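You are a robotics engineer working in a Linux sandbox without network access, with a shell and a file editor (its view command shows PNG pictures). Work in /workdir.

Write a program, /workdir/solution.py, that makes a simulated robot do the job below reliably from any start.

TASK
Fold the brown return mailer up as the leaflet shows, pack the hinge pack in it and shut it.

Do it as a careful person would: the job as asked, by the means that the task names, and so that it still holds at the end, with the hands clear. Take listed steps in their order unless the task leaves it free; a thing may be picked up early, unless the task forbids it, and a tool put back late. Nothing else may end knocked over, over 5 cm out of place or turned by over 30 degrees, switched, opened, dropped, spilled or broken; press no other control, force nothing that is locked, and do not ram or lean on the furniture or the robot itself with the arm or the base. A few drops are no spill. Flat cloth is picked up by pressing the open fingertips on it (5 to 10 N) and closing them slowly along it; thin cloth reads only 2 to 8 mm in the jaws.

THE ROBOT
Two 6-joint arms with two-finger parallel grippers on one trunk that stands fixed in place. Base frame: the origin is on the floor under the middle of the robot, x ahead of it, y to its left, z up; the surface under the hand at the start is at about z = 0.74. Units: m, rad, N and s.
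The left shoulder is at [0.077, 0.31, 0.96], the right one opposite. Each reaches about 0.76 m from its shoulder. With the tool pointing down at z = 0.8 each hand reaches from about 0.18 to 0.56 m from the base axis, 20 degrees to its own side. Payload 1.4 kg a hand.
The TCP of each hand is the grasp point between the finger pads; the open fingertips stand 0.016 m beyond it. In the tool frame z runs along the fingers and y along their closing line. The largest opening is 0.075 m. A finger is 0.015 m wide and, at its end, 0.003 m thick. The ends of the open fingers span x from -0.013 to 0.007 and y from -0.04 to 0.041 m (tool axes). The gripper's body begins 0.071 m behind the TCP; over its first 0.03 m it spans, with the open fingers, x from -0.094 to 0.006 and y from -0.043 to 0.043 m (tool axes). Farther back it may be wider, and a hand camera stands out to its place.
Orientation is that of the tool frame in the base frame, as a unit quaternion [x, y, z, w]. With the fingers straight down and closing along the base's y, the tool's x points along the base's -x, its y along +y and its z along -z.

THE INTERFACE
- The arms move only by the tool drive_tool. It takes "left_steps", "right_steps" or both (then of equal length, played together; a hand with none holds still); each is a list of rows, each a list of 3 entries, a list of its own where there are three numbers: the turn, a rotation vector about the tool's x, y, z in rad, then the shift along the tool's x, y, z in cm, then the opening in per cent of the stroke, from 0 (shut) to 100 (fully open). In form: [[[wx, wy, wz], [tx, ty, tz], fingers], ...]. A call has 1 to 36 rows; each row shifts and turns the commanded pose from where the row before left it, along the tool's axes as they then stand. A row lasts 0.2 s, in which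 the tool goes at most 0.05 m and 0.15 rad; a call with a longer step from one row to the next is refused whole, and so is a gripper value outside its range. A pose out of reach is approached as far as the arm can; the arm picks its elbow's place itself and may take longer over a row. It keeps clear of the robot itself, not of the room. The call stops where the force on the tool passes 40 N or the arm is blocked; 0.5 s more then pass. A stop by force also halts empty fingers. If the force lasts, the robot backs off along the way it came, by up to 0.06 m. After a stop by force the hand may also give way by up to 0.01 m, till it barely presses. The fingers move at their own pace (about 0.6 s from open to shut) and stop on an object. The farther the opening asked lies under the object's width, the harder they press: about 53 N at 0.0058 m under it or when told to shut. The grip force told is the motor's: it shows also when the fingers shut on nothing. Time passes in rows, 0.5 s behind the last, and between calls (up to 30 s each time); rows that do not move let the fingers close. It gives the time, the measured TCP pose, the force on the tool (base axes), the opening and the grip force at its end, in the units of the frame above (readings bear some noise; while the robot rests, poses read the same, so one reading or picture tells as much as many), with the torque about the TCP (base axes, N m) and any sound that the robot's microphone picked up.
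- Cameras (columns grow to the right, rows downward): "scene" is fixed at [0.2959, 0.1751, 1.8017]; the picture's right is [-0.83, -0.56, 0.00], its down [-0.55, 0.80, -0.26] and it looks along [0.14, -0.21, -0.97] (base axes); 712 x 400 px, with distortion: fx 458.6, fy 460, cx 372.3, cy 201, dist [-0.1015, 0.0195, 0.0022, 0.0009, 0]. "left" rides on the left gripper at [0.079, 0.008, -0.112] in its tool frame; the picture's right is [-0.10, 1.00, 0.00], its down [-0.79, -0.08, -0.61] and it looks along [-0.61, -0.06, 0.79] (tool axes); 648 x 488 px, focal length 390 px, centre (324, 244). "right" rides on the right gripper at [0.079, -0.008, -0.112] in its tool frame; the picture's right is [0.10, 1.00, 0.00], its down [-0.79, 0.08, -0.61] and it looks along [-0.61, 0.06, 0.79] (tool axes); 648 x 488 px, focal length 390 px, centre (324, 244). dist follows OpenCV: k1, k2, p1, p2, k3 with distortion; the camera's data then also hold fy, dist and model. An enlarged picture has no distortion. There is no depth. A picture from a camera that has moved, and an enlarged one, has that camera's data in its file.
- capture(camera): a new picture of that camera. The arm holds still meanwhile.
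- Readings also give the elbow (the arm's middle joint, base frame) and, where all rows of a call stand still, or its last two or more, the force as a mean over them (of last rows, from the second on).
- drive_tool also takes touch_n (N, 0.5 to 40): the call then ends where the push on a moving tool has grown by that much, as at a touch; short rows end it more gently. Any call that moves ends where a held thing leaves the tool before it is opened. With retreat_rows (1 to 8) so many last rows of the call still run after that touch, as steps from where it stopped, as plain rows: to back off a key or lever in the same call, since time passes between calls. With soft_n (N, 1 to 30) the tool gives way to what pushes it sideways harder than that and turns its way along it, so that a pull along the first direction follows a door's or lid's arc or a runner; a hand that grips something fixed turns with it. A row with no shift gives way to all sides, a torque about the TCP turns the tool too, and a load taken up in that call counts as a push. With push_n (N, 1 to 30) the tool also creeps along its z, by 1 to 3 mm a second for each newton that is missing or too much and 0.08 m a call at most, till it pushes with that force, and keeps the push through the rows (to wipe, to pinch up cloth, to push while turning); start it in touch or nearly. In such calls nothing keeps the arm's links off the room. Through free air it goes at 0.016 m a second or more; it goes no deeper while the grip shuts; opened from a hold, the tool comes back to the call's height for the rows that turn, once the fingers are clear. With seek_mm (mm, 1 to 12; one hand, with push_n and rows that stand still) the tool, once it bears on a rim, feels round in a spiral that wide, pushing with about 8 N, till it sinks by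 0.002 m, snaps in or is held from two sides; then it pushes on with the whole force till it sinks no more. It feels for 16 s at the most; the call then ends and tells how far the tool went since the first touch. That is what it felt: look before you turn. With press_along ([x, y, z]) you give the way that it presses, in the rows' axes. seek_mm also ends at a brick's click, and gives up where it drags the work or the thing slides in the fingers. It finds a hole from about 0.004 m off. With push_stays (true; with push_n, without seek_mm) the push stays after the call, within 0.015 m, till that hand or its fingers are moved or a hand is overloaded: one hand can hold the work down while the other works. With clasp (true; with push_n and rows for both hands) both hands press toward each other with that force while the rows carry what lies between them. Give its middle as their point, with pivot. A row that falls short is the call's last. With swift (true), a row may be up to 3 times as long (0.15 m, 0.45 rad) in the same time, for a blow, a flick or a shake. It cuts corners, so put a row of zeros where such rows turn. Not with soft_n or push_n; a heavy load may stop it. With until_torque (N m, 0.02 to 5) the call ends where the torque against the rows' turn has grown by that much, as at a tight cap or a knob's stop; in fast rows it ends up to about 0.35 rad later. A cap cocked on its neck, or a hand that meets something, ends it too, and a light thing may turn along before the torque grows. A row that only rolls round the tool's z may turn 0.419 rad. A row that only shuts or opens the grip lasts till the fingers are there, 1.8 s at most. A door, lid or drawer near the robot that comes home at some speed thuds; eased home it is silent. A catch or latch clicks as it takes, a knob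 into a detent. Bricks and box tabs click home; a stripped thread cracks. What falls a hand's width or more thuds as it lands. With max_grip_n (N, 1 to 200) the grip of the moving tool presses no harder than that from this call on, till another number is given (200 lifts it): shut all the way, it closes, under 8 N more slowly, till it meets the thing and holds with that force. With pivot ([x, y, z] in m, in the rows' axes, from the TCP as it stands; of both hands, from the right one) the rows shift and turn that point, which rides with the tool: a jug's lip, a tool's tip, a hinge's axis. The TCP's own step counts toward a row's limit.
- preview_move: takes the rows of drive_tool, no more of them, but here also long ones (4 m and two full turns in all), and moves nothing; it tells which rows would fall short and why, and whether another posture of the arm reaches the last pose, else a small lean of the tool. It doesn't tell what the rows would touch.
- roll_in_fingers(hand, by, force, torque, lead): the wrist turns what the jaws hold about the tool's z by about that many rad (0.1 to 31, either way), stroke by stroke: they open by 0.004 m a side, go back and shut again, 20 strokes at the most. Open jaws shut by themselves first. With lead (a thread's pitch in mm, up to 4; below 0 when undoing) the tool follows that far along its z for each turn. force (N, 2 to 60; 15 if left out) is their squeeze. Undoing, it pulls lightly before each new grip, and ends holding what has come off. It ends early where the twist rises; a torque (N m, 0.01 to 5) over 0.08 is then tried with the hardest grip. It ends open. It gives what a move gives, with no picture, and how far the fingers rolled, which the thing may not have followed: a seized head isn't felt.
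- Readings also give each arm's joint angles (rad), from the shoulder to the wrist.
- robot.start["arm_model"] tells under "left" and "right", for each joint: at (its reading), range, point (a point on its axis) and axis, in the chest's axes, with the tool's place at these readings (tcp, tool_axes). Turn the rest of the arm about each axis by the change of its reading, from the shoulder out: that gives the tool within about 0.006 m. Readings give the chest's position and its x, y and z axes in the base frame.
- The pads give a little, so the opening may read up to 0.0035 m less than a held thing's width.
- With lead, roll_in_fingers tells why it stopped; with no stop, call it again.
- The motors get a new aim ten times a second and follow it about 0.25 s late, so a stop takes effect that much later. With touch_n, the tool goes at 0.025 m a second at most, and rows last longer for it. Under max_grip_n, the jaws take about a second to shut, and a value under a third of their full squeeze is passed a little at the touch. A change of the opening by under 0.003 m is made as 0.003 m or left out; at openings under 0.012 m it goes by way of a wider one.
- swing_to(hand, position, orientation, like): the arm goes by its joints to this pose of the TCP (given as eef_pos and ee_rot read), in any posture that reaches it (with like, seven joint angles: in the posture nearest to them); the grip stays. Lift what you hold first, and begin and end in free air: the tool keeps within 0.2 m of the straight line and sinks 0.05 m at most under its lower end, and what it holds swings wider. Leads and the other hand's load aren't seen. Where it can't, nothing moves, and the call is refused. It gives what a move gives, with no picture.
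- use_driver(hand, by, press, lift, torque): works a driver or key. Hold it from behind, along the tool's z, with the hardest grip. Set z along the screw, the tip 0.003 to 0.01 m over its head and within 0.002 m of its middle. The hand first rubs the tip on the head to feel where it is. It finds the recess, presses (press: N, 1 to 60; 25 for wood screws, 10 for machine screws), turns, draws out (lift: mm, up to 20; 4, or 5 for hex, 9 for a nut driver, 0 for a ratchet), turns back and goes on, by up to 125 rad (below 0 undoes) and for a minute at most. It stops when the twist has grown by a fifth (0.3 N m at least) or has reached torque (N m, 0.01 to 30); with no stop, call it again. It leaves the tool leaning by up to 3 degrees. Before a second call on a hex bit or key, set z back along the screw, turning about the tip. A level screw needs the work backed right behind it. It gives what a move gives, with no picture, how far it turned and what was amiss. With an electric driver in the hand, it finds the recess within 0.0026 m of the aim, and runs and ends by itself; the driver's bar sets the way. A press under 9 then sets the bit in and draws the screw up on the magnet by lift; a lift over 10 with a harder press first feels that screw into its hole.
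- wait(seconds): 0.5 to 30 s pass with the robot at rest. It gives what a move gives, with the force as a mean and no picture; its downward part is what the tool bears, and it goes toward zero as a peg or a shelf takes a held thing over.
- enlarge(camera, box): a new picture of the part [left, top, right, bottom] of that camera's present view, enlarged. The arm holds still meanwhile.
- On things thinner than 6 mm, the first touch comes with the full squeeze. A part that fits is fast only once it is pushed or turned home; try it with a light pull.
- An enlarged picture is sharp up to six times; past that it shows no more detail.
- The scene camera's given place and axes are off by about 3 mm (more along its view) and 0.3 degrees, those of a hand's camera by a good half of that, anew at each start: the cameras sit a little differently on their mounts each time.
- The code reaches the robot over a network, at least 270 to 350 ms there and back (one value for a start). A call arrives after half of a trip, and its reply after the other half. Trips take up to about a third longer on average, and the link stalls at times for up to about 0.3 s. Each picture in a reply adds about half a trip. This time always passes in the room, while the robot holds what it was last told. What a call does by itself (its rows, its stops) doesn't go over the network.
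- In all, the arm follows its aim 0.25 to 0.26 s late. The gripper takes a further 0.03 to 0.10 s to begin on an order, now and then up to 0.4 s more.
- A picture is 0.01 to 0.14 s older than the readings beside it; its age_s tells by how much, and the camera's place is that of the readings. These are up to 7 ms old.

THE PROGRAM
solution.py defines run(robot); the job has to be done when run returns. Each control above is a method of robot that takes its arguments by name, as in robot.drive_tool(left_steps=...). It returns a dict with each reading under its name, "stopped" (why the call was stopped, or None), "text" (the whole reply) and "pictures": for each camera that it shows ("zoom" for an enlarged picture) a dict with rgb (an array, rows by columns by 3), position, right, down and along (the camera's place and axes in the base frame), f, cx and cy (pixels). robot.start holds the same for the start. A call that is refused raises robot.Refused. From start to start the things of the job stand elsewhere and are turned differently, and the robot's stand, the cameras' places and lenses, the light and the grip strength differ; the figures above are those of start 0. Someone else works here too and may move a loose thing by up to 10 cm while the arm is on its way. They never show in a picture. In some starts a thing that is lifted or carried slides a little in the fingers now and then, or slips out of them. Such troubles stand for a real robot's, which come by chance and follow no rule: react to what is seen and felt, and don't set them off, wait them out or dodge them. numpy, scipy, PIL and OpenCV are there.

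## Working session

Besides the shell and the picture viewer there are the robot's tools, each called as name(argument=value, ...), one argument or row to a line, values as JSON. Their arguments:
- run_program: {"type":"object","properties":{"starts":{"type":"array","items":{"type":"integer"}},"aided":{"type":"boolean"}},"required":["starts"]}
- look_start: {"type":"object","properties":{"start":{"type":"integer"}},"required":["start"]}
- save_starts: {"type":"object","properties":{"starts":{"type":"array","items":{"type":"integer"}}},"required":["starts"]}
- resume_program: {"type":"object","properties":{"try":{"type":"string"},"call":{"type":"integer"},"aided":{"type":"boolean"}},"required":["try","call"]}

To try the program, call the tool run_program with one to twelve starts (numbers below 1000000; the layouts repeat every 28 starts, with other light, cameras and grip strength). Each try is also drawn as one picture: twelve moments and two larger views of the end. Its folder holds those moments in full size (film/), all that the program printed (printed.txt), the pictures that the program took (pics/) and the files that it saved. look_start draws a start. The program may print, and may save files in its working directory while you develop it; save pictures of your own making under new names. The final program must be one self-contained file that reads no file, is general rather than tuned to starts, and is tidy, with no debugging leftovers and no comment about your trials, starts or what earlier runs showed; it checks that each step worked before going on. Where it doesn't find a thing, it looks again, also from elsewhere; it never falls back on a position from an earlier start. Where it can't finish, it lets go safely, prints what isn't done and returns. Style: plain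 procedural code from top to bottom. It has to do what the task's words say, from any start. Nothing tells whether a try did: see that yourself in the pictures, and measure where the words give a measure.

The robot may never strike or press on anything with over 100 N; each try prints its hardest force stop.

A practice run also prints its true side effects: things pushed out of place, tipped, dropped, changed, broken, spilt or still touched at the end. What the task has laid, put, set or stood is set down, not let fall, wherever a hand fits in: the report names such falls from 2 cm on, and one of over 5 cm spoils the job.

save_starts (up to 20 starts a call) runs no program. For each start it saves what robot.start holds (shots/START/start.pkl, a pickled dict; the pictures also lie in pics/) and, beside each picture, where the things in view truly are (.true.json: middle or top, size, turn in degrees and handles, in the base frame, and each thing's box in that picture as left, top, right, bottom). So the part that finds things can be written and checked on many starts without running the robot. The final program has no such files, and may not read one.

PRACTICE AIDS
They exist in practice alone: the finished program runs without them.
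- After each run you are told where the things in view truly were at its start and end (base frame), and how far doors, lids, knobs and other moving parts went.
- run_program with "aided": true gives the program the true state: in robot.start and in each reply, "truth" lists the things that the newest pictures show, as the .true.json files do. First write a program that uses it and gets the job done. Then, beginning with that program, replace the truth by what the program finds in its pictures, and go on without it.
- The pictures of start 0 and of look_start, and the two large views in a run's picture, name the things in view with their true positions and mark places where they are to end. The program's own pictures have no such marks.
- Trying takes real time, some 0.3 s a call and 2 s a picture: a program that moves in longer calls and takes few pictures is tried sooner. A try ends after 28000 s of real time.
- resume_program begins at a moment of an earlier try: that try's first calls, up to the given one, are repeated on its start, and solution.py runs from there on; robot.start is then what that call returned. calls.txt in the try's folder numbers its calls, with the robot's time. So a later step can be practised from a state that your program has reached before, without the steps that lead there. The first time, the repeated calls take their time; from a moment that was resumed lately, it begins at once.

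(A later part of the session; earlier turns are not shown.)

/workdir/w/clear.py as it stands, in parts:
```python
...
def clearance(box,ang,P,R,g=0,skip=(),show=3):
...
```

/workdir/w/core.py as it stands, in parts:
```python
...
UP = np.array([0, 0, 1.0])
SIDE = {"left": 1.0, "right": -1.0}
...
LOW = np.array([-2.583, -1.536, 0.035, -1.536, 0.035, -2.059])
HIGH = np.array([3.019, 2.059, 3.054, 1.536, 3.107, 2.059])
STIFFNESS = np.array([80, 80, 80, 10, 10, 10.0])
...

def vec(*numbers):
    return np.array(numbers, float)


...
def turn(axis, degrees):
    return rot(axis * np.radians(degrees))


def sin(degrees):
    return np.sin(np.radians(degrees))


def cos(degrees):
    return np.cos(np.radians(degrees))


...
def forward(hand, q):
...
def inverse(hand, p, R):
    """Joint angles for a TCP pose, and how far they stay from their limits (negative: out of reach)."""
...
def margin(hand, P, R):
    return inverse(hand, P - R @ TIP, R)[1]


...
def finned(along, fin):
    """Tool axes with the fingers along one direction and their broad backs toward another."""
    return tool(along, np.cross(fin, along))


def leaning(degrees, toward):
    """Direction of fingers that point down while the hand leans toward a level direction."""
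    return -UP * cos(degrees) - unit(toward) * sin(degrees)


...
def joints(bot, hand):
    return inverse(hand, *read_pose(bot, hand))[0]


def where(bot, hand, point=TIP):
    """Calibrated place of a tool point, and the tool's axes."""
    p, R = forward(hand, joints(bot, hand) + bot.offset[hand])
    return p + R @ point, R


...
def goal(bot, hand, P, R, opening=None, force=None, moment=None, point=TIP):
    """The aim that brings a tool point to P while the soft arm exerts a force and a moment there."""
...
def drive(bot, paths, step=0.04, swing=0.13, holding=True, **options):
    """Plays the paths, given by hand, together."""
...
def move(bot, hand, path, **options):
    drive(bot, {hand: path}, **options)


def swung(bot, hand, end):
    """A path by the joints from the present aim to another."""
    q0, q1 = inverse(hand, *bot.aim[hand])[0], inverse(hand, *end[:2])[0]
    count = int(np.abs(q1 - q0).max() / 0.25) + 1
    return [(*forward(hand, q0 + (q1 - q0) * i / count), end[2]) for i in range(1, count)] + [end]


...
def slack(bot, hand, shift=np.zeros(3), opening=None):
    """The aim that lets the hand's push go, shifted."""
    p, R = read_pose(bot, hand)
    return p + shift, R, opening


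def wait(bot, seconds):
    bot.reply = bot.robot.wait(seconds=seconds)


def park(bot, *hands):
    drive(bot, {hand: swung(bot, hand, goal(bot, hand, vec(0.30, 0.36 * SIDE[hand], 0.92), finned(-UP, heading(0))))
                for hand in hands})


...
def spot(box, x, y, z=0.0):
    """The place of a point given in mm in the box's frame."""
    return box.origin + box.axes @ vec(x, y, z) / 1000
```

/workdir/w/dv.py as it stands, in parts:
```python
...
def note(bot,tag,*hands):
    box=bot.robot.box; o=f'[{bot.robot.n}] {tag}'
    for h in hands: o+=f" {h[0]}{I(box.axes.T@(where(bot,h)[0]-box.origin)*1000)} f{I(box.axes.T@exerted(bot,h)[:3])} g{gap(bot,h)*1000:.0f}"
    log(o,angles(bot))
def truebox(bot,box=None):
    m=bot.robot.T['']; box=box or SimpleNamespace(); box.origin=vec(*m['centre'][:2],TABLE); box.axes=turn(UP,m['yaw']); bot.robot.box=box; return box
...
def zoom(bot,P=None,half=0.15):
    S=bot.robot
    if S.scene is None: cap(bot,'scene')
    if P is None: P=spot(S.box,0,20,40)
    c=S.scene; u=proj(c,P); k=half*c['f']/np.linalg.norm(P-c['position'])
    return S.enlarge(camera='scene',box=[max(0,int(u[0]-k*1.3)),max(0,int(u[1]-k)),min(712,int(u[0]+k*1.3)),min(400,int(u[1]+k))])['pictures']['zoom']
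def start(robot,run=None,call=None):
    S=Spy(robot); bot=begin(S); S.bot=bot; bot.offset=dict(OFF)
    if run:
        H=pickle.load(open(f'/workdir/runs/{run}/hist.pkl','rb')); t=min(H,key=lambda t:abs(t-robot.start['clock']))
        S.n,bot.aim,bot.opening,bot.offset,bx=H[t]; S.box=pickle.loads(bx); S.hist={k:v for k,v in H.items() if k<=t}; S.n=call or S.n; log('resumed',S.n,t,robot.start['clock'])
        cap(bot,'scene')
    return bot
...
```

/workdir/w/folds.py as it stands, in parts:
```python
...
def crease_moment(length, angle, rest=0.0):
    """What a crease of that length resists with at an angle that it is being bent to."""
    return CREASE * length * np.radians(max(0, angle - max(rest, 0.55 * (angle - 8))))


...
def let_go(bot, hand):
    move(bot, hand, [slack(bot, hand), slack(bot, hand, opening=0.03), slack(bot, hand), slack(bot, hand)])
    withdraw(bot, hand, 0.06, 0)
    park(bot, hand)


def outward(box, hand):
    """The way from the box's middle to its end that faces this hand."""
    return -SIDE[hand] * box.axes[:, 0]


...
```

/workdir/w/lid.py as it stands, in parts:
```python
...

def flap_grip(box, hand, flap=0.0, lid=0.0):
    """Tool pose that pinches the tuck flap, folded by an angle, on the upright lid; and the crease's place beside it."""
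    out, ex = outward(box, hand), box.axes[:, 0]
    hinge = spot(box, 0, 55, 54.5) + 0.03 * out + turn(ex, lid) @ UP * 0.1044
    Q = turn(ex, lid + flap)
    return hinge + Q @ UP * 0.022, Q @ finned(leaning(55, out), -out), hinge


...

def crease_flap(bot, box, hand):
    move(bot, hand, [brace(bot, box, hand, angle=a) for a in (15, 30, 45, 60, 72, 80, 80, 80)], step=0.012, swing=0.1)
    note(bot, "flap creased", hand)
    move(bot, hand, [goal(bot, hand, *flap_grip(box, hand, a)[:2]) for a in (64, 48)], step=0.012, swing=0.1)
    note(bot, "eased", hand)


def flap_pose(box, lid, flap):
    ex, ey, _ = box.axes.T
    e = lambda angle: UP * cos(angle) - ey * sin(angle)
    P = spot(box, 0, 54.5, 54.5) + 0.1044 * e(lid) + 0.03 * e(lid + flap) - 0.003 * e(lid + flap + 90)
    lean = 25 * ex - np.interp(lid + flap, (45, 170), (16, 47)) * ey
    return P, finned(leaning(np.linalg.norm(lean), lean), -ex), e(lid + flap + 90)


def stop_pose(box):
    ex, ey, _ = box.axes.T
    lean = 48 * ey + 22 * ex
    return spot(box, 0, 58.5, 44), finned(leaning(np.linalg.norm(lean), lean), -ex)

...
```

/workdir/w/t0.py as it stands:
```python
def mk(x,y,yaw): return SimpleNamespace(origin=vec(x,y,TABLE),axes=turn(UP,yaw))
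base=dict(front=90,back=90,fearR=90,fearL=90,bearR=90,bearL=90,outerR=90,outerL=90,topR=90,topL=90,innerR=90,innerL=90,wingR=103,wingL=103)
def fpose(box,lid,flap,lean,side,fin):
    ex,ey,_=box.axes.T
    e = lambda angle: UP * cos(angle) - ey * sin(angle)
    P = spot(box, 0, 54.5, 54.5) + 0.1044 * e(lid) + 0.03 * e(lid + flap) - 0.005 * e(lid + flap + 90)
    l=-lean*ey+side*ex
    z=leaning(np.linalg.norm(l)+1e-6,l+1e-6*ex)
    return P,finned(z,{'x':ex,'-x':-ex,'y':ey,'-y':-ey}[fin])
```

resume_program(
  try="057_start24",
  call=257,
  aided=true,
)

```text
start 24: the program ran to its end; ended at 562 s after 14 calls; force stops 0; side effects: mailer flap is still touched; picture: runs/058_start24/film.png
truly, at the start (base frame, m): brown return mailer middle [0.449, -0.07, 0.741], turned 175.0 degrees; hinge pack middle [0.574, 0.25, 0.753], turned -89.0 degrees; brown return mailer inside top [0.448, -0.074, 0.743], turned 175.0 degrees; brown return mailer right back ear middle [0.328, -0.138, 0.741], turned to 0.0 degrees (shut 90.0, open 0.0); brown return mailer right lid wing middle [0.333, -0.221, 0.741], turned to 0.0 degrees (shut 90.0, open 0.0); brown return mailer right wall top middle [0.3, -0.056, 0.741], turned to 0.0 degrees (shut 90.0, open 0.0); brown return mailer right outer wall middle [0.329, -0.059, 0.741], turned to -0.0 degrees (shut 90.0, open 0.0); brown return mailer right inner wall middle [0.27, -0.053, 0.741], turned to 0.0 degrees (shut 90.0, open 0.0); brown return mailer back wall middle [0.441, -0.151, 0.741], turned to -0.0 degrees (shut 90.0, open 0.0); brown return mailer lid middle [0.434, -0.229, 0.741], turned to -0.0 degrees (shut 90.0, open 0.0); brown return mailer right front ear middle [0.343, 0.019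, 0.741], turned to -0.0 degrees (shut 90.0, open 0.0); brown return mailer tuck flap middle [0.427, -0.304, 0.741], turned to -0.0 degrees (shut 90.0, open 0.0); brown return mailer front wall middle [0.456, 0.01, 0.741], turned to 0.0 degrees (shut 90.0, open 0.0); brown return mailer left lid wing middle [0.534, -0.24, 0.741], turned to 0.0 degrees (shut 90.0, open 0.0); brown return mailer left back ear middle [0.554, -0.16, 0.741], turned to 0.0 degrees (shut 90.0, open 0.0); brown return mailer left outer wall middle [0.568, -0.082, 0.741], turned to -0.0 degrees (shut 90.0, open 0.0)
truly, at the end (base frame, m): brown return mailer middle [0.392, -0.005, 0.741], turned -147.0 degrees; hinge pack middle [0.388, 0.0, 0.756], turned -148.0 degrees; brown return mailer tuck flap middle [0.394, -0.008, 0.902], turned to 59.5 degrees (shut 90.0, open 0.0); brown return mailer back wall middle [0.421, -0.05, 0.768], turned to 90.6 degrees (shut 90.0, open 0.0); brown return mailer lid middle [0.413, -0.038, 0.845], turned to 14.2 degrees (shut 90.0, open 0.0); brown return mailer right lid wing middle [0.338, -0.065, 0.841], turned to 102.6 degrees (shut 90.0, open 0.0); brown return mailer right wall top middle [0.316, -0.054, 0.795], turned to 81.1 degrees (shut 90.0, open 0.0); brown return mailer right inner wall middle [0.319, -0.052, 0.77], turned to 98.1 degrees (shut 90.0, open 0.0); brown return mailer left lid wing middle [0.469, 0.019, 0.841], turned to 102.8 degrees (shut 90.0, open 0.0); brown return mailer right outer wall middle [0.313, -0.055, 0.768], turned to 89.5 degrees (shut 90.0, open 0.0); brown return mailer left wall top middle [0.467, 0.044, 0.795], turned to 81.0 degrees (shut 90.0, open 0.0); brown return mailer left inner wall middle [0.464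, 0.042, 0.77], turned to 98.2 degrees (shut 90.0, open 0.0); brown return mailer front wall middle [0.362, 0.041, 0.768], turned to 89.6 degrees (shut 90.0, open 0.0); brown return mailer left outer wall middle [0.47, 0.046, 0.768], turned to 89.5 degrees (shut 90.0, open 0.0); brown return mailer right front ear middle [0.299, -0.028, 0.767], turned to 89.5 degrees (shut 90.0, open 0.0); brown return mailer left front ear middle [0.451, 0.07, 0.767], turned to 89.5 degrees (shut 90.0, open 0.0)
truly, parts that move: brown return mailer right back ear turns from 90 (shut) to 0 (open) degrees: 0 at the start, 0 to 0 on the way, 0 at the end; brown return mailer right lid wing turns from 90 (shut) to 0 (open) degrees: 0 at the start, 0 to 102.7 on the way, 102.6 at the end; brown return mailer right wall top turns from 90 (shut) to 0 (open) degrees: 0 at the start, 0 to 81.1 on the way, 81.1 at the end; brown return mailer right outer wall turns from 90 (shut) to 0 (open) degrees: -0 at the start, -0 to 89.5 on the way, 89.5 at the end; brown return mailer right inner wall turns from 90 (shut) to 0 (open) degrees: 0 at the start, 0 to 98.1 on the way, 98.1 at the end; brown return mailer back wall turns from 90 (shut) to 0 (open) degrees: -0 at the start, -0 to 91.5 on the way, 90.6 at the end; brown return mailer lid turns from 90 (shut) to 0 (open) degrees: -0 at the start, -1.2 to 21.6 on the way, 14.2 at the end; brown return mailer right front ear turns from 90 (shut) to 0 (open) degrees: -0 at the start, -0 to 89.5 on the way, 89.5 at the end
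```

```bash
cd /workdir; w/L
```

```text
resumed 257 541.7 541.7
[261] ready l(0 34 201) f(-2 22 8) g0 r(1 61 43) f(-3 2 2) g0 LLW=103 RLW=103 Flap=36 |399 -16 741 y-145 t0
[262] 0 48 miss (-1 7 7) p(0 -1 -2) l(1 27 174) f(-1 10 3) g0 r(3 58 41) f(-4 3 1) g0 B=91 LLW=103 Lid=6 RLW=103 Flap=41 |399 -16 741 y-145 t0
[263] 6 60 miss (-3 3 8) p(0 -0 -5) l(3 14 165) f(-2 3 -1) g0 r(-0 59 42) f(-4 4 1) g0 B=92 LLW=103 Lid=13 RLW=103 Flap=42 |399 -16 741 y-145 t0
[264] 13 72 miss (-3 -9 1) p(-0 2 -8) l(3 10 160) f(-1 3 -2) g0 r(2 50 45) f(-9 7 1) g0 B=91 LLW=103 Lid=15 RLW=103 Flap=43 |397 -13 741 y-145 t0
[265] 22 85 miss (-4 -18 -10) p(-0 6 -9) l(4 4 155) f(-2 -2 -4) g0 r(4 42 50) f(-5 4 0) g0 B=91 LLW=103 Lid=16 RLW=103 Flap=41 |392 -6 741 y-147 t0
[266] 32 97 miss (-4 -21 -23) p(0 8 -9) l(4 -5 149) f(-1 2 -7) g0 r(5 40 51) f(-1 1 -0) g0 B=92 LLW=103 Lid=22 RLW=103 Flap=39 |391 -5 741 y-147 t0
[267] 42 107 miss (-4 -30 -42) p(0 10 -9) l(4 -4 149) f(-4 6 -10) g0 r(3 42 51) f(-3 2 -1) g0 B=91 LLW=103 Lid=20 RLW=103 Flap=50 |391 -5 741 y-147 t0
[268] 50 114 miss (-4 -34 -55) p(-0 12 -8) l(4 -3 148) f(-5 7 -15) g0 r(4 41 50) f(-2 2 -0) g0 B=91 LLW=103 Lid=20 RLW=103 Flap=58 |391 -5 742 y-147 t0
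[269] 56 116 miss (-4 -42 -66) p(-0 13 -7) l(4 2 149) f(-4 4 -13) g0 r(5 41 49) f(-8 6 -1) g0 LLW=103 Lid=17 RLW=103 Flap=66 |392 -5 742 y-147 t0
  [270] !! stopped in row 1 (left hand): the arm was blocked (hand on something outside); the commanded pose is now the measured one
TROUBLE a move was cut short
[270] end l(6 12 171) f(0 0 0) g0 r(5 41 48) f(0 0 0) g0 LLW=103 Lid=14 RLW=103 Flap=56 |392 -5 741 y-147 t0
```

View /workdir/runs/058_start24/film.png

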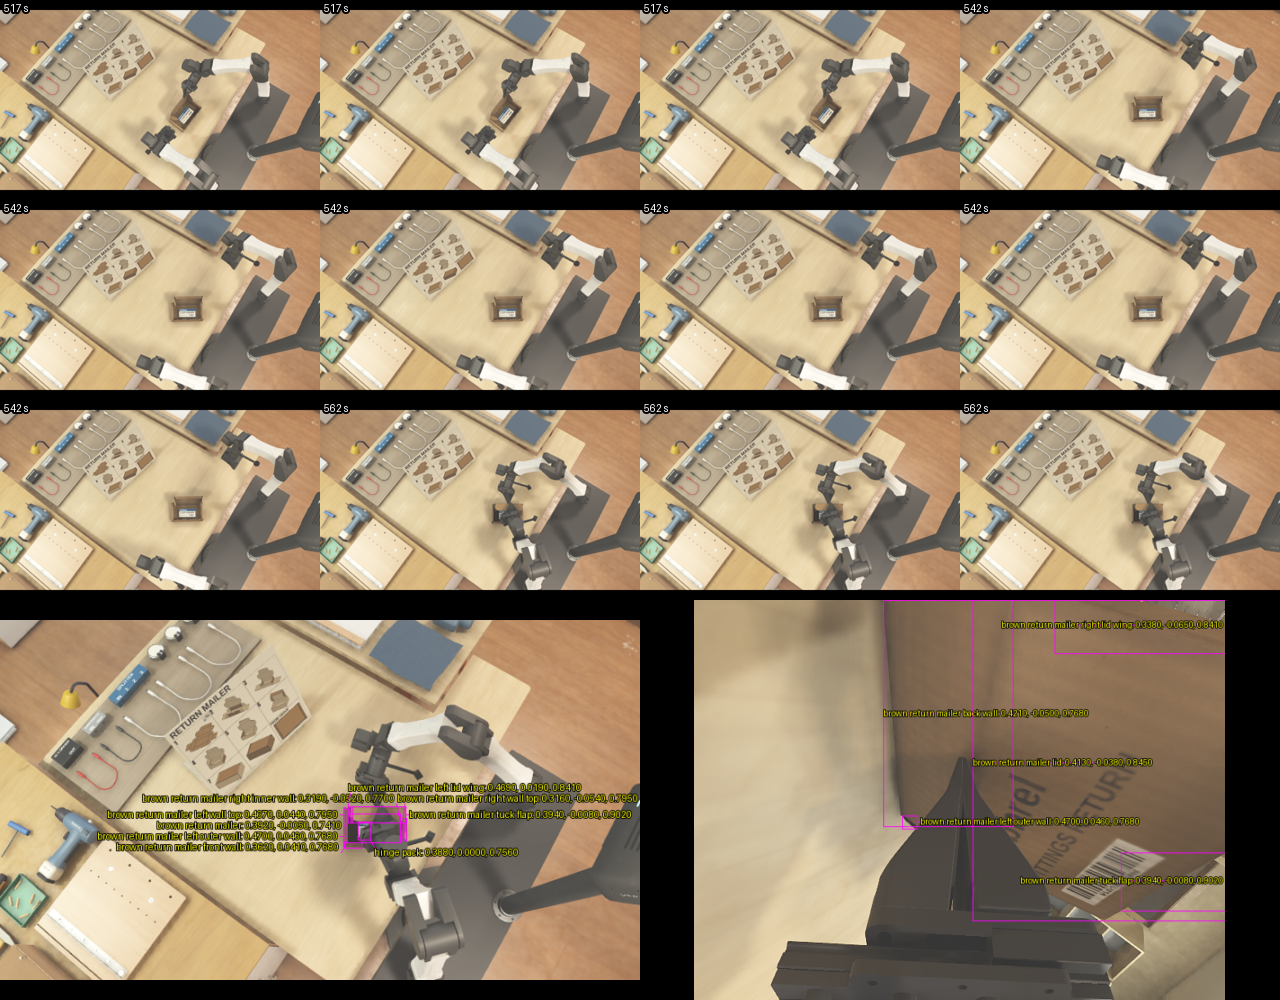

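```bash
cd /workdir/w; cat > t.py <<'EOF'
from lid import *
from clear import clearance
exec(open('t0.py').read())
def grip(box,hand,flap,lean,x,fin,r=0.026):
    out, ex = outward(box, hand), box.axes[:, 0]
    hinge = spot(box, 0, 55, 54.5) + x * out + UP * 0.1044
    Q = turn(ex, flap)
    return hinge + Q @ UP * r, Q @ finned(leaning(lean, out), fin*out)
res=[]
for hand in ('right','left'):
 for x in (0.40,0.44,0.48):
  for y in (-0.1,-0.05,0,0.05,0.1):
   for yaw in (-60,-75,-90,-105,-120,-135,-150,-165,180):
    box=mk(x,y,yaw)
    for lean in (25,40,55,65):
     for fin in (-1,1):
      m=0
      for f in range(0,131,5):
        if margin(hand,*grip(box,hand,f,lean,0.02,fin))<0.08: break
        m=f
      res.append((m,hand,x,y,yaw,lean,fin))
res.sort(reverse=True)
for hand in ('right','left'):
  for x in (0.40,0.44,0.48):
    print([r for r in res if r[1]==hand and r[2]==x and r[5]<=55][:5])
    print([r for r in res if r[1]==hand and r[2]==x and r[5]>55][:3])
EOF
python3 t.py
```

```text
[(95, 'right', 0.4, 0.1, -150, 55, -1), (90, 'right', 0.4, 0.1, -75, 55, 1), (90, 'right', 0.4, 0.1, -105, 40, -1), (90, 'right', 0.4, 0.1, -105, 25, -1), (90, 'right', 0.4, 0.1, -120, 40, -1)]
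[(95, 'right', 0.4, 0.1, -150, 65, -1), (95, 'right', 0.4, 0.1, -165, 65, -1), (95, 'right', 0.4, 0.05, -75, 65, 1)]
[(100, 'right', 0.44, 0.1, -75, 55, 1), (95, 'right', 0.44, 0.1, -120, 40, -1), (95, 'right', 0.44, 0.1, -135, 55, -1), (95, 'right', 0.44, 0.1, -135, 40, -1), (95, 'right', 0.44, 0.1, -150, 55, -1)]
[(105, 'right', 0.44, 0.1, -75, 65, 1), (100, 'right', 0.44, 0.05, -75, 65, 1), (95, 'right', 0.44, 0.1, -150, 65, -1)]
[(100, 'right', 0.48, 0.1, -150, 55, -1), (95, 'right', 0.48, 0.1, -120, 55, -1), (95, 'right', 0.48, 0.1, -120, 40, -1), (95, 'right', 0.48, 0.1, -135, 55, -1), (95, 'right', 0.48, 0.1, -135, 40, -1)]
[(100, 'right', 0.48, 0.1, -150, 65, -1), (100, 'right', 0.48, 0.1, -165, 65, -1), (95, 'right', 0.48, 0.1, -90, 65, -1)]
[(90, 'left', 0.4, -0.05, -60, 25, -1), (90, 'left', 0.4, -0.05, -105, 55, 1), (90, 'left', 0.4, -0.1, -60, 40, -1), (90, 'left', 0.4, -0.1, -60, 25, -1), (90, 'left', 0.4, -0.1, -75, 40, -1)]
[(95, 'left', 0.4, -0.05, -105, 65, 1), (90, 'left', 0.4, 0.1, -105, 65, 1), (90, 'left', 0.4, 0.05, -105, 65, 1)]
[(100, 'left', 0.44, -0.1, -105, 55, 1), (95, 'left', 0.44, -0.05, -105, 55, 1), (95, 'left', 0.44, -0.1, -60, 40, -1), (90, 'left', 0.44, 0.05, -105, 55, 1), (90, 'left', 0.44, 0, -60, 25, -1)]
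[(105, 'left', 0.44, -0.1, -105, 65, 1), (100, 'left', 0.44, -0.05, -105, 65, 1), (95, 'left', 0.44, 0, -105, 65, 1)]
[(95, 'left', 0.48, -0.1, -60, 55, -1), (95, 'left', 0.48, -0.1, -60, 40, -1), (90, 'left', 0.48, 0.1, -90, 55, 1), (90, 'left', 0.48, 0.05, -90, 55, 1), (90, 'left', 0.48, 0, -60, 25, -1)]
[(95, 'left', 0.48, 0.05, -90, 65, 1), (95, 'left', 0.48, -0.1, -90, 65, -1), (90, 'left', 0.48, 0.1, -90, 65, 1)]
```

```bash
cd /workdir/w; python3 - <<'EOF'
s=open('lid.py').read()
a=s.index('def crease_flap'); b=s.index('def flap_pose')
s=s[:a]+'''def crease_flap(bot, box, hand):
    """Twists the flap over while the box rocks back on its rear edge, which adds to what the wrist can turn."""
    ex, ey, _ = box.axes.T
    edge = spot(box, 0, 55.5)

    def twisted(flap, tilt, load=1.0):
        P, R, hinge = flap_grip(box, hand, flap)
        Q, moment = turn(-ex, tilt), crease_moment(0.156, flap)
        force = -6 * UP + ey * (moment + 0.1 - 6 * 0.159 * sin(tilt)) / (0.159 * cos(tilt))
        return goal(bot, hand, edge + Q @ (hinge - edge), Q @ R, None, force * load, ex * moment * load, TIP + R.T @ (hinge - P))

    for angles in ((15, 0), (35, 3), (55, 8), (78, 16), (96, 25), (110, 33), (118, 40), (118, 40)):
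        move(bot, hand, [twisted(*angles)], step=0.012, swing=0.1)
        note(bot, f"twist {angles}", hand)
    move(bot, hand, [twisted(*angles, 0.3) for angles in ((100, 30), (82, 18), (68, 6), (62, 0))], step=0.012, swing=0.1)
    note(bot, "eased", hand)


'''+s[b:]
open('lid.py','w').write(s)
EOF
cat > ../solution.py <<'EOF'
import sys; sys.path.insert(0,'/workdir/w')
from lid import *; import dv
def run(robot):
  bot=dv.start(robot,'057_start24',252)
  try:
    box=truebox(bot); crease_flap(bot,box,'right'); let_go(bot,'right'); truebox(bot,box); note(bot,'free'); log(bot.robot.T['hinge pack'])
  except Trouble as e: log('TROUBLE',e); note(bot,'end','left','right'); zoom(bot)
EOF
```

```text
(no output)
```

resume_program(
  try="057_start24",
  call=252,
  aided=true,
)

```text
start 24: the program ran to its end; ended at 549 s after 13 calls; force stops 0; side effects: none; picture: runs/059_start24/film.png
truly, at the start (base frame, m): brown return mailer middle [0.449, -0.07, 0.741], turned 175.0 degrees; hinge pack middle [0.574, 0.25, 0.753], turned -89.0 degrees; brown return mailer inside top [0.448, -0.074, 0.743], turned 175.0 degrees; brown return mailer right back ear middle [0.328, -0.138, 0.741], turned to 0.0 degrees (shut 90.0, open 0.0); brown return mailer right lid wing middle [0.333, -0.221, 0.741], turned to 0.0 degrees (shut 90.0, open 0.0); brown return mailer right wall top middle [0.3, -0.056, 0.741], turned to 0.0 degrees (shut 90.0, open 0.0); brown return mailer right outer wall middle [0.329, -0.059, 0.741], turned to -0.0 degrees (shut 90.0, open 0.0); brown return mailer right inner wall middle [0.27, -0.053, 0.741], turned to 0.0 degrees (shut 90.0, open 0.0); brown return mailer back wall middle [0.441, -0.151, 0.741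], turned to -0.0 degrees (shut 90.0, open 0.0); brown return mailer lid middle [0.434, -0.229, 0.741], turned to -0.0 degrees (shut 90.0, open 0.0); brown return mailer right front ear middle [0.343, 0.019, 0.741], turned to -0.0 degrees (shut 90.0, open 0.0); brown return mailer tuck flap middle [0.427, -0.304, 0.741], turned to -0.0 degrees (shut 90.0, open 0.0); brown return mailer front wall middle [0.456, 0.01, 0.741], turned to 0.0 degrees (shut 90.0, open 0.0); brown return mailer left lid wing middle [0.534, -0.24, 0.741], turned to 0.0 degrees (shut 90.0, open 0.0); brown return mailer left back ear middle [0.554, -0.16, 0.741], turned to 0.0 degrees (shut 90.0, open 0.0); brown return mailer left outer wall middle [0.568, -0.082, 0.741], turned to -0.0 degrees (shut 90.0, open 0.0)
truly, at the end (base frame, m): brown return mailer middle [0.403, -0.018, 0.741], turned -150.0 degrees; hinge pack middle [0.417, -0.04, 0.756], turned -150.0 degrees; brown return mailer inside top [0.405, -0.021, 0.743], turned -150.0 degrees; brown return mailer right lid wing middle [0.348, -0.078, 0.843], turned to 101.1 degrees (shut 90.0, open 0.0); brown return mailer right wall top middle [0.325, -0.064, 0.795], turned to 81.1 degrees (shut 90.0, open 0.0); brown return mailer right outer wall middle [0.323, -0.065, 0.768], turned to 89.5 degrees (shut 90.0, open 0.0); brown return mailer lid middle [0.425, -0.055, 0.846], turned to 12.7 degrees (shut 90.0, open 0.0); brown return mailer right inner wall middle [0.329, -0.062, 0.77], turned to 98.0 degrees (shut 90.0, open 0.0); brown return mailer tuck flap middle [0.409, -0.027, 0.907], turned to 50.9 degrees (shut 90.0, open 0.0); brown return mailer right front ear middle [0.31, -0.037, 0.767], turned to 89.5 degrees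 (shut 90.0, open 0.0); brown return mailer back wall middle [0.431, -0.065, 0.768], turned to 90.0 degrees (shut 90.0, open 0.0); brown return mailer front wall middle [0.376, 0.029, 0.768], turned to 89.6 degrees (shut 90.0, open 0.0); brown return mailer left wall top middle [0.481, 0.028, 0.795], turned to 81.0 degrees (shut 90.0, open 0.0); brown return mailer left lid wing middle [0.482, 0.0, 0.843], turned to 102.9 degrees (shut 90.0, open 0.0); brown return mailer left outer wall middle [0.484, 0.029, 0.768], turned to 89.5 degrees (shut 90.0, open 0.0); seat cover middle [0.612, -0.619, 0.798], its own corners [[0.482, -0.736, 0.799], [0.73, -0.741, 0.799], [0.737, -0.509, 0.799], [0.489, -0.504, 0.799]], 100% lying open
truly, parts that move: brown return mailer right back ear turns from 90 (shut) to 0 (open) degrees: 0 at the start, 0 to 0 on the way, 0 at the end; brown return mailer right lid wing turns from 90 (shut) to 0 (open) degrees: 0 at the start, 0 to 103.2 on the way, 101.1 at the end; brown return mailer right wall top turns from 90 (shut) to 0 (open) degrees: 0 at the start, 0 to 81.1 on the way, 81.1 at the end; brown return mailer right outer wall turns from 90 (shut) to 0 (open) degrees: -0 at the start, -0 to 89.5 on the way, 89.5 at the end; brown return mailer right inner wall turns from 90 (shut) to 0 (open) degrees: 0 at the start, 0 to 98.1 on the way, 98 at the end; brown return mailer back wall turns from 90 (shut) to 0 (open) degrees: -0 at the start, -0 to 90.7 on the way, 90 at the end; brown return mailer lid turns from 90 (shut) to 0 (open) degrees: -0 at the start, -0.3 to 31.3 on the way, 12.7 at the end; brown return mailer right front ear turns from 90 (shut) to 0 (open) degrees: -0 at the start, -0 to 89.6 on the way, 89.5 at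 the end
```

```bash
cd /workdir; w/L
```

```text
resumed 252 526.7 526.7
[254] twist (15, 0) r(36 49 175) f(-6 -1 -5) g2 LLW=103 Lid=4 RLW=103 Flap=9 |392 -9 741 y-150 t0
[255] twist (35, 3) r(33 48 173) f(-1 3 -6) g2 LLW=103 Lid=7 RLW=103 Flap=23 |399 -15 742 y-149 t0
[256] twist (55, 8) r(30 57 170) f(1 4 -8) g2 LLW=103 Lid=5 RLW=103 Flap=40 |406 -22 742 y-148 t0
[257] twist (78, 16) r(30 77 165) f(-1 3 -9) g2 LLW=103 RLW=103 Flap=67 |407 -23 748 y-149 t7
[258] twist (96, 25) r(30 101 157) f(1 3 -8) g2 LLW=103 RLW=103 Flap=86 |409 -25 757 y-150 t16
[259] twist (110, 33) r(29 119 148) f(0 4 -14) g2 LLW=103 Lid=14 RLW=103 Flap=96 |413 -30 770 y-150 t32
[260] twist (118, 40) r(28 129 138) f(-3 4 -18) g2 LLW=103 Lid=31 RLW=103 Flap=96 |416 -38 781 y-149 t48
[261] twist (118, 40) r(28 129 138) f(-3 4 -17) g2 LLW=103 Lid=31 RLW=103 Flap=95 |417 -38 781 y-149 t48
[262] eased r(31 38 166) f(1 2 -2) g2 LLW=103 Lid=11 RLW=103 Flap=52 |404 -17 742 y-150 t1
[265] free LLW=103 Lid=13 RLW=101 Flap=51 |403 -18 741 y-150 t0
{'name': 'hinge pack', 'centre': [0.417, -0.04, 0.756], 'size': [0.1, 0.052, 0.026], 'yaw': -150.0, 'tilt': 0, 'foot_top_z': [0.743, 0.769]}
```

```bash
cd /workdir/w; python3 - <<'EOF'
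s=open('lid.py').read()
b=s.index('def flap_pose')
s=s[:b]+'''LEAD_LIMIT = vec(10, 10, 8, 3.5, 3.5, 1.0) / STIFFNESS


def follow(bot, poses, leads, gain=0.8):
    """One step to poses (place, axes, opening), given by hand; leads gathers what the soft joints have to be aimed beyond them."""
    wanted = {hand: inverse(hand, *goal(bot, hand, P, R)[:2])[0] for hand, (P, R, _) in poses.items()}
    drive(bot, {hand: [(*forward(hand, np.clip(q + leads[hand], LOW + 0.02, HIGH - 0.02)), poses[hand][2])] for hand, q in wanted.items()},
          step=0.015, swing=0.1, holding=False)
    for hand, q in wanted.items():
        leads[hand] = np.clip(leads[hand] + gain * (q - joints(bot, hand)), -LEAD_LIMIT, LEAD_LIMIT)


def flap_pose(box, lid, flap, lean, opening, reach=36):
    """The front fingertip on the flap's face, the rear finger over its crease."""
    ex, ey, _ = box.axes.T
    e = lambda angle: UP * cos(angle) - ey * sin(angle)
    tip = spot(box, 0, 54.5, 54.5) + 0.1044 * e(lid) + reach / 1000 * e(lid + flap) - 0.003 * e(lid + flap + 90)
    R = finned(-e(lean) - 0.3 * ex, -ex)
    return tip + e(lean - 90) * (opening / 2000 + 0.0015), R, opening / 1000


def stop_pose(box):
    ex, ey, _ = box.axes.T
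    lean = 48 * ey + 22 * ex
    return spot(box, 0, 58, 44), finned(leaning(np.linalg.norm(lean), lean), -ex), 0


TUCK_PATH = vec((14, 54, 14, 48), (20, 70, 14, 48), (28, 88, 18, 46), (38, 104, 28, 40), (48, 112, 42, 36), (57, 114, 50, 33), (66, 111, 52, 33))


def between(path, count):
    return [a + (b - a) * i / count for a, b in zip(path, path[1:]) for i in range(count)] + [path[-1]]


def shut_lid(bot, box):
    ex, ey, _ = box.axes.T
    P, R, opening = flap_pose(box, *TUCK_PATH[0])
    S, Q, _ = stop_pose(box)
    drive(bot, {"left": swung(bot, "left", goal(bot, "left", P + 0.045 * UP - 0.01 * ey, R, opening)) + [goal(bot, "left", P + 0.018 * UP, R)],
                "right": swung(bot, "right", goal(bot, "right", S + 0.06 * ey + 0.04 * UP, Q, 0)) + [goal(bot, "right", S + 0.01 * ey, Q)]}, step=0.03)
    leads = {hand: np.zeros(6) for hand in SIDE}
    for away in (0.014, 0.009, 0.004):
        follow(bot, {"left": (P + away * UP, R, opening), "right": (S + away / 2 * ey, Q, 0)}, leads)
    note(bot, "ready", "left", "right")
    for i, state in enumerate(between(TUCK_PATH, 4)):
        P, R, opening = flap_pose(box, *state)
        P = P + ey * np.clip((where(bot, "right")[0] - S) @ ey, 0, 0.008)
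        follow(bot, {"left": (P, R, opening), "right": (S, Q, 0)}, leads)
        note(bot, f"{I(state[:2])} miss {I(box.axes.T @ (P - where(bot, 'left')[0]) * 1000)}", "left", "right")
    zoom(bot)
'''
s=s.replace('def flap_grip(box, hand, flap=0.0, lid=0.0)','def flap_grip(box, hand, flap=0.0, lid=0.0)')
open('lid.py','w').write(s)
c=open('core.py').read()
c=c.replace('''def vec(*numbers):
    return np.array(numbers, float)''','''def vec(*numbers):
    return np.array(numbers, float)''')
open('core.py','w').write(c)
EOF
cat > ../solution.py <<'EOF'
import sys; sys.path.insert(0,'/workdir/w')
from lid import *; import dv
def run(robot):
  bot=dv.start(robot,'059_start24',265)
  try:
    box=truebox(bot); shut_lid(bot,box)
  except Trouble as e: log('TROUBLE',e); note(bot,'end','left','right'); zoom(bot)
EOF
tail -3 ../runs/059_start24/calls.txt
python3 - <<'EOF'
from lid import *
from clear import clearance
exec(open('t0.py').read())
box=mk(0.403,-0.018,-150); ey=box.axes[:,1]
P,R,w=flap_pose(box,*TUCK_PATH[0]); print(margin('left',P+0.045*UP-0.01*ey,R),margin('left',P+0.018*UP,R))
for s in TUCK_PATH:
    P,R,g=flap_pose(box,*s); print(round(margin('left',P,R),2),clearance(box,dict(base,lid=s[0],flap=s[1]),P,R,g))
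EOF
```

```text
263 543.4 s drive_tool
264 545.0 s drive_tool
265 549.0 s drive_tool
0.4010436325099276 0.4866457884909696
0.56 f+-flap:0 f--lid:30 f+-lid:32
0.66 f+-flap:0 f--lid:17 f--flap:18
0.8 f+-flap:0 f--lid:10 f--flap:12
0.8 f+-flap:0 f--lid:4 f--flap:8
0.74 f+-flap:0 f--lid:2 f--flap:4
0.58 f+-flap:0 f--lid:0 f--flap:2
0.53 f+-flap:0 f--lid:0 f--flap:3
```

resume_program(
  try="059_start24",
  call=265,
  aided=true,
)

```text
start 24: the program ran to its end; ended at 585 s after 31 calls; force stops 0; side effects: mailer back is still touched; mailer lid is still touched; mailer flap is still touched; picture: runs/060_start24/film.png
truly, at the start (base frame, m): brown return mailer middle [0.449, -0.07, 0.741], turned 175.0 degrees; hinge pack middle [0.574, 0.25, 0.753], turned -89.0 degrees; brown return mailer inside top [0.448, -0.074, 0.743], turned 175.0 degrees; brown return mailer right back ear middle [0.328, -0.138, 0.741], turned to 0.0 degrees (shut 90.0, open 0.0); brown return mailer right lid wing middle [0.333, -0.221, 0.741], turned to 0.0 degrees (shut 90.0, open 0.0); brown return mailer right wall top middle [0.3, -0.056, 0.741], turned to 0.0 degrees (shut 90.0, open 0.0); brown return mailer right outer wall middle [0.329, -0.059, 0.741], turned to -0.0 degrees (shut 90.0, open 0.0); brown return mailer right inner wall middle [0.27, -0.053, 0.741], turned to 0.0 degrees (shut 90.0, open 0.0); brown return mailer back wall middle [0.441, -0.151, 0.741], turned to -0.0 degrees (shut 90.0, open 0.0); brown return mailer lid middle [0.434, -0.229, 0.741], turned to -0.0 degrees (shut 90.0, open 0.0); brown return mailer right front ear middle [0.343, 0.019, 0.741], turned to -0.0 degrees (shut 90.0, open 0.0); brown return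 mailer tuck flap middle [0.427, -0.304, 0.741], turned to -0.0 degrees (shut 90.0, open 0.0); brown return mailer front wall middle [0.456, 0.01, 0.741], turned to 0.0 degrees (shut 90.0, open 0.0); brown return mailer left lid wing middle [0.534, -0.24, 0.741], turned to 0.0 degrees (shut 90.0, open 0.0); brown return mailer left back ear middle [0.554, -0.16, 0.741], turned to 0.0 degrees (shut 90.0, open 0.0); brown return mailer left outer wall middle [0.568, -0.082, 0.741], turned to -0.0 degrees (shut 90.0, open 0.0)
truly, at the end (base frame, m): brown return mailer middle [0.408, -0.022, 0.741], turned -151.0 degrees; hinge pack middle [0.421, -0.044, 0.756], turned -151.0 degrees; brown return mailer tuck flap middle [0.386, 0.018, 0.813], turned to 108.6 degrees (shut 90.0, open 0.0); brown return mailer back wall middle [0.434, -0.068, 0.768], turned to 91.4 degrees (shut 90.0, open 0.0); brown return mailer lid middle [0.411, -0.026, 0.815], turned to 65.4 degrees (shut 90.0, open 0.0); brown return mailer front wall middle [0.382, 0.026, 0.768], turned to 89.6 degrees (shut 90.0, open 0.0); brown return mailer right lid wing middle [0.338, -0.056, 0.798], turned to 101.1 degrees (shut 90.0, open 0.0); brown return mailer left lid wing middle [0.474, 0.02, 0.798], turned to 102.8 degrees (shut 90.0, open 0.0); brown return mailer right wall top middle [0.33, -0.066, 0.795], turned to 81.2 degrees (shut 90.0, open 0.0); brown return mailer right front ear middle [0.315, -0.039, 0.767], turned to 89.5 degrees (shut 90.0, open 0.0); brown return mailer right inner wall middle [0.333, -0.064, 0.77], turned to 98.0 degrees (shut 90.0, open 0.0); brown return mailer right outer wall middle [0.327, -0.067, 0.768], turned to 89.5 degrees (shut 90.0, open 0.0); brown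 return mailer left wall top middle [0.487, 0.022, 0.795], turned to 81.0 degrees (shut 90.0, open 0.0); brown return mailer left front ear middle [0.472, 0.049, 0.767], turned to 89.5 degrees (shut 90.0, open 0.0); brown return mailer left inner wall middle [0.484, 0.02, 0.77], turned to 98.2 degrees (shut 90.0, open 0.0); brown return mailer left outer wall middle [0.49, 0.024, 0.768], turned to 89.5 degrees (shut 90.0, open 0.0)
truly, parts that move: brown return mailer right back ear turns from 90 (shut) to 0 (open) degrees: 0 at the start, 0 to 0 on the way, 0 at the end; brown return mailer right lid wing turns from 90 (shut) to 0 (open) degrees: 0 at the start, 0 to 103.2 on the way, 101.1 at the end; brown return mailer right wall top turns from 90 (shut) to 0 (open) degrees: 0 at the start, 0 to 81.2 on the way, 81.2 at the end; brown return mailer right outer wall turns from 90 (shut) to 0 (open) degrees: -0 at the start, -0 to 89.5 on the way, 89.5 at the end; brown return mailer right inner wall turns from 90 (shut) to 0 (open) degrees: 0 at the start, 0 to 98.1 on the way, 98 at the end; brown return mailer back wall turns from 90 (shut) to 0 (open) degrees: -0 at the start, -0 to 91.4 on the way, 91.4 at the end; brown return mailer lid turns from 90 (shut) to 0 (open) degrees: -0 at the start, -0.3 to 65.4 on the way, 65.4 at the end; brown return mailer right front ear turns from 90 (shut) to 0 (open) degrees: -0 at the start, -0 to 89.6 on the way, 89.5 at the end
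```

```bash
cd /workdir; w/L 200 's/ (L|R)(BE|FE|IW|OW|WT|LW)=[0-9]+//g; s/ (B|F)=(8[89]|9[012])//g'
```

```text
resumed 265 549.0 549.0
[270] ready l(-0 22 183) f(-5 19 6) g48 r(-1 62 44) f(-0 -1 1) g0 Lid=13 Flap=51 |403 -18 741 y-150 t0
[271] (14 54) miss (0 1 2) l(-0 24 177) f(-5 21 6) g48 r(-1 58 45) f(-3 2 0) g0 Lid=14 Flap=54 |403 -18 741 y-150 t0
[272] (16 58) miss (1 -3 2) l(-1 21 172) f(-1 7 2) g48 r(-0 58 45) f(-6 3 -0) g0 Lid=16 Flap=58 |403 -18 741 y-150 t0
[273] (17 62) miss (-1 -3 0) l(1 17 170) f(-2 7 3) g48 r(0 58 46) f(-4 2 -1) g0 Lid=18 Flap=58 |403 -18 741 y-150 t0
[274] (18 66) miss (0 -1 -0) l(-0 11 166) f(-4 12 4) g48 r(-0 58 46) f(-2 1 -1) g0 Lid=20 Flap=58 |403 -18 741 y-150 t0
[275] (20 70) miss (-0 1 -0) l(0 7 162) f(-4 14 5) g48 r(-0 58 45) f(-1 -0 -1) g0 Lid=22 Flap=60 |403 -18 741 y-150 t0
[276] (22 74) miss (-1 -0 -2) l(1 4 159) f(-4 12 3) g48 r(-0 58 44) f(1 -1 -1) g0 Lid=24 Flap=64 |403 -18 741 y-150 t0
[277] (24 79) miss (-0 1 -1) l(0 -0 152) f(-4 14 3) g48 r(-2 59 44) f(1 -1 -1) g0 Lid=26 Flap=70 |403 -18 741 y-150 t0
[278] (26 84) miss (-1 1 -1) l(1 -2 147) f(-4 13 2) g48 r(-0 59 44) f(-0 -1 -1) g0 Lid=27 Flap=77 |403 -18 741 y-150 t0
[279] (28 88) miss (-1 1 -1) l(1 -5 142) f(-5 14 2) g45 r(0 58 43) f(-2 0 -1) g0 Lid=28 Flap=82 |403 -18 741 y-150 t0
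[280] (30 92) miss (-1 -0 -1) l(1 -8 137) f(-3 9 -1) g45 r(0 58 43) f(-4 2 -1) g0 Lid=30 Flap=87 |403 -18 741 y-150 t0
[281] (33 96) miss (-1 -1 -2) l(1 -10 132) f(-4 6 -3) g42 r(1 57 44) f(-5 3 -1) g0 Lid=32 Flap=93 |403 -18 741 y-150 t0
[282] (36 100) miss (-1 -0 1) l(1 -13 125) f(-3 3 -4) g42 r(-1 58 45) f(-3 2 -1) g0 Lid=36 Flap=96 |405 -20 741 y-150 t0
[283] (38 104) miss (-0 3 3) l(0 -18 117) f(-4 8 -2) g39 r(-1 58 44) f(-6 4 -1) g0 Lid=40 Flap=100 |405 -20 741 y-150 t0
[284] (40 106) miss (-1 1 2) l(1 -19 115) f(-3 4 -3) g39 r(1 58 44) f(-2 1 -1) g0 Lid=43 Flap=101 |407 -21 741 y-150 t0
[285] (43 108) miss (0 1 1) l(-0 -21 112) f(-2 5 -4) g39 r(-1 58 42) f(-5 3 -0) g0 Lid=44 Flap=102 |407 -21 741 y-150 t0
[286] (46 110) miss (1 1 1) l(-1 -22 108) f(-3 6 -3) g36 r(-0 60 43) f(-8 5 -0) g0 Lid=46 Flap=106 |408 -22 741 y-151 t0
[287] (48 112) miss (1 0 -2) l(-1 -22 106) f(-4 10 -4) g36 r(-0 60 45) f(-2 0 -1) g0 Lid=46 Flap=109 |409 -22 741 y-151 t0
[288] (50 112) miss (1 -3 -4) l(-1 -21 105) f(-5 9 -6) g36 r(-0 60 45) f(3 -4 -1) g0 Lid=43 Flap=112 |409 -22 741 y-151 t0
[289] (52 113) miss (2 -3 -4) l(-2 -22 101) f(-3 9 -5) g34 r(-1 60 42) f(-4 1 -0) g0 Lid=46 Flap=116 |409 -22 741 y-151 t0
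[290] (55 114) miss (2 -3 -2) l(-2 -24 96) f(-1 6 -5) g34 r(-1 60 42) f(-10 5 0) g0 Lid=49 Flap=117 |409 -22 741 y-151 t0
[291] (57 114) miss (2 -2 -1) l(-2 -26 91) f(-1 5 -4) g34 r(0 60 44) f(-7 3 -0) g0 Lid=53 Flap=117 |409 -22 741 y-151 t0
[292] (59 113) miss (2 -1 -2) l(-2 -29 88) f(-1 4 -6) g34 r(1 59 45) f(-3 -2 -0) g0 Lid=55 Flap=115 |409 -22 741 y-151 t0
[293] (62 112) miss (-0 0 1) l(0 -32 81) f(-2 4 -5) g34 r(-1 59 44) f(-3 -1 -1) g0 Lid=60 Flap=112 |409 -22 741 y-151 t0
[294] (64 112) miss (-1 2 3) l(1 -35 76) f(-2 5 -4) g34 r(-1 59 44) f(-2 -2 -1) g0 Lid=65 Flap=109 |408 -22 741 y-151 t0
[295] (66 111) miss (-1 1 0) l(1 -35 75) f(-4 7 -6) g34 r(-1 59 44) f(-0 -3 -0) g0 Lid=65 Flap=109 |408 -22 741 y-151 t0
```

```bash
cd /workdir/w; python3 - <<'EOF'
s=open('lid.py').read()
s=s.replace('''def stop_pose(box):''','''def lid_pose(box, lid, lean, opening):
    """The rear fingertip on the lid, near its front edge."""
    ex, ey, _ = box.axes.T
    e = lambda angle: UP * cos(angle) - ey * sin(angle)
    tip = spot(box, 0, 54.5, 54.5) + 0.088 * e(lid) - 0.002 * e(lid + 90)
    return tip - e(lean - 90) * opening / 2000, finned(-e(lean) - 0.3 * ex, -ex), opening / 1000


def stop_pose(box):''')
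s=s.replace('''    zoom(bot)
''','')
s+='''    press_lid(bot, box, leads)


def press_lid(bot, box, leads):
    ex, ey, _ = box.axes.T
    S, Q, _ = stop_pose(box)
    for state in between(vec((68, 52, 30), (72, 48, 30), (74, 36, 33), (77, 24, 38), (84, 18, 41), (93, 15, 41), (94, 15, 41)), 2):
        P, R, opening = lid_pose(box, *state)
        follow(bot, {"left": (P + 0.003 * ey, R, opening), "right": (S, Q, 0)}, leads)
        note(bot, f"{I(state[:2])} miss {I(box.axes.T @ (P - where(bot, 'left')[0]) * 1000)}", "left", "right")
    move(bot, "left", [slack(bot, "left"), slack(bot, "left", 0.03 * UP)], step=0.008)
    note(bot, "up", "left")
    move(bot, "right", [slack(bot, "right"), slack(bot, "right", 0.03 * ey), slack(bot, "right", 0.05 * ey + 0.05 * UP)])
    move(bot, "left", [slack(bot, "left", 0.06 * UP)])
    park(bot, "left", "right")
    note(bot, "shut")
'''
open('lid.py','w').write(s)
EOF
cat > ../solution.py <<'EOF'
import sys; sys.path.insert(0,'/workdir/w')
from lid import *; import dv
def run(robot):
  bot=dv.start(robot,'060_start24',295)
  try:
    box=bot.robot.box
    leads={h:inverse(h,*bot.aim[h])[0]-joints(bot,h) for h in SIDE}
    press_lid(bot,box,leads); wait(bot,30); note(bot,'later'); wait(bot,30); note(bot,'later'); zoom(bot)
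  except Trouble as e: log('TROUBLE',e); note(bot,'end','left','right'); zoom(bot)
EOF
tail -3 ../runs/060_start24/calls.txt
```

```text
294 583.8 s drive_tool
295 584.8 s drive_tool
296 585.1 s enlarge
```

resume_program(
  try="060_start24",
  call=295,
  aided=true,
)

```text
start 24: the program ran to its end; ended at 671 s after 21 calls; force stops 0; side effects: none; picture: runs/061_start24/film.png
truly, at the start (base frame, m): brown return mailer middle [0.449, -0.07, 0.741], turned 175.0 degrees; hinge pack middle [0.574, 0.25, 0.753], turned -89.0 degrees; brown return mailer inside top [0.448, -0.074, 0.743], turned 175.0 degrees; brown return mailer right back ear middle [0.328, -0.138, 0.741], turned to 0.0 degrees (shut 90.0, open 0.0); brown return mailer right lid wing middle [0.333, -0.221, 0.741], turned to 0.0 degrees (shut 90.0, open 0.0); brown return mailer right wall top middle [0.3, -0.056, 0.741], turned to 0.0 degrees (shut 90.0, open 0.0); brown return mailer right outer wall middle [0.329, -0.059, 0.741], turned to -0.0 degrees (shut 90.0, open 0.0); brown return mailer right inner wall middle [0.27, -0.053, 0.741], turned to 0.0 degrees (shut 90.0, open 0.0); brown return mailer back wall middle [0.441, -0.151, 0.741], turned to -0.0 degrees (shut 90.0, open 0.0); brown return mailer lid middle [0.434, -0.229, 0.741], turned to -0.0 degrees (shut 90.0, open 0.0); brown return mailer right front ear middle [0.343, 0.019, 0.741], turned to -0.0 degrees (shut 90.0, open 0.0); brown return mailer tuck flap middle [0.427, -0.304, 0.741], turned to -0.0 degrees (shut 90.0, open 0.0); brown return mailer front wall middle [0.456, 0.01, 0.741], turned to 0.0 degrees (shut 90.0, open 0.0); brown return mailer left lid wing middle [0.534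, -0.24, 0.741], turned to 0.0 degrees (shut 90.0, open 0.0); brown return mailer left back ear middle [0.554, -0.16, 0.741], turned to 0.0 degrees (shut 90.0, open 0.0); brown return mailer left outer wall middle [0.568, -0.082, 0.741], turned to -0.0 degrees (shut 90.0, open 0.0)
truly, at the end (base frame, m): brown return mailer middle [0.405, -0.016, 0.741], turned -152.0 degrees; brown return mailer right wall top middle [0.326, -0.058, 0.795], turned to 81.2 degrees (shut 90.0, open 0.0); brown return mailer right outer wall middle [0.323, -0.06, 0.768], turned to 89.5 degrees (shut 90.0, open 0.0); brown return mailer right inner wall middle [0.329, -0.056, 0.77], turned to 98.0 degrees (shut 90.0, open 0.0); brown return mailer right lid wing middle [0.336, -0.052, 0.775], turned to 101.1 degrees (shut 90.0, open 0.0); brown return mailer back wall middle [0.43, -0.063, 0.768], turned to 91.2 degrees (shut 90.0, open 0.0); brown return mailer front wall middle [0.38, 0.032, 0.768], turned to 89.2 degrees (shut 90.0, open 0.0); brown return mailer tuck flap middle [0.381, 0.03, 0.769], turned to 89.6 degrees (shut 90.0, open 0.0); brown return mailer lid middle [0.406, -0.016, 0.793], turned to 89.9 degrees (shut 90.0, open 0.0); brown return mailer left front ear middle [0.47, 0.054, 0.767], turned to 89.5 degrees (shut 90.0, open 0.0); brown return mailer left wall top middle [0.485, 0.027, 0.795], turned to 81.0 degrees (shut 90.0, open 0.0); brown return mailer left lid wing middle [0.474, 0.021, 0.775], turned to 102.8 degrees (shut 90.0, open 0.0); brown return mailer left inner wall middle [0.482, 0.025, 0.77], turned to 98.2 degrees (shut 90.0, open 0.0); brown return mailer left outer wall middle [0.488, 0.028, 0.768], turned to 89.5 degrees (shut 90.0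, open 0.0); seat cover middle [0.612, -0.619, 0.798], its own corners [[0.482, -0.736, 0.799], [0.73, -0.741, 0.799], [0.737, -0.509, 0.799], [0.489, -0.504, 0.799]], 100% lying open; stool seat board middle [0.61, -0.62, 0.789], turned 0.0 degrees
truly, parts that move: brown return mailer right back ear turns from 90 (shut) to 0 (open) degrees: 0 at the start, 0 to 0 on the way, 0 at the end; brown return mailer right lid wing turns from 90 (shut) to 0 (open) degrees: 0 at the start, 0 to 101.1 on the way, 101.1 at the end; brown return mailer right wall top turns from 90 (shut) to 0 (open) degrees: 0 at the start, 0 to 81.2 on the way, 81.2 at the end; brown return mailer right outer wall turns from 90 (shut) to 0 (open) degrees: -0 at the start, -0 to 89.5 on the way, 89.5 at the end; brown return mailer right inner wall turns from 90 (shut) to 0 (open) degrees: 0 at the start, 0 to 98 on the way, 98 at the end; brown return mailer back wall turns from 90 (shut) to 0 (open) degrees: -0 at the start, -0 to 91.4 on the way, 91.2 at the end; brown return mailer lid turns from 90 (shut) to 0 (open) degrees: -0 at the start, -0 to 89.9 on the way, 89.9 at the end; brown return mailer right front ear turns from 90 (shut) to 0 (open) degrees: -0 at the start, -0 to -0 on the way, -0 at the end
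```

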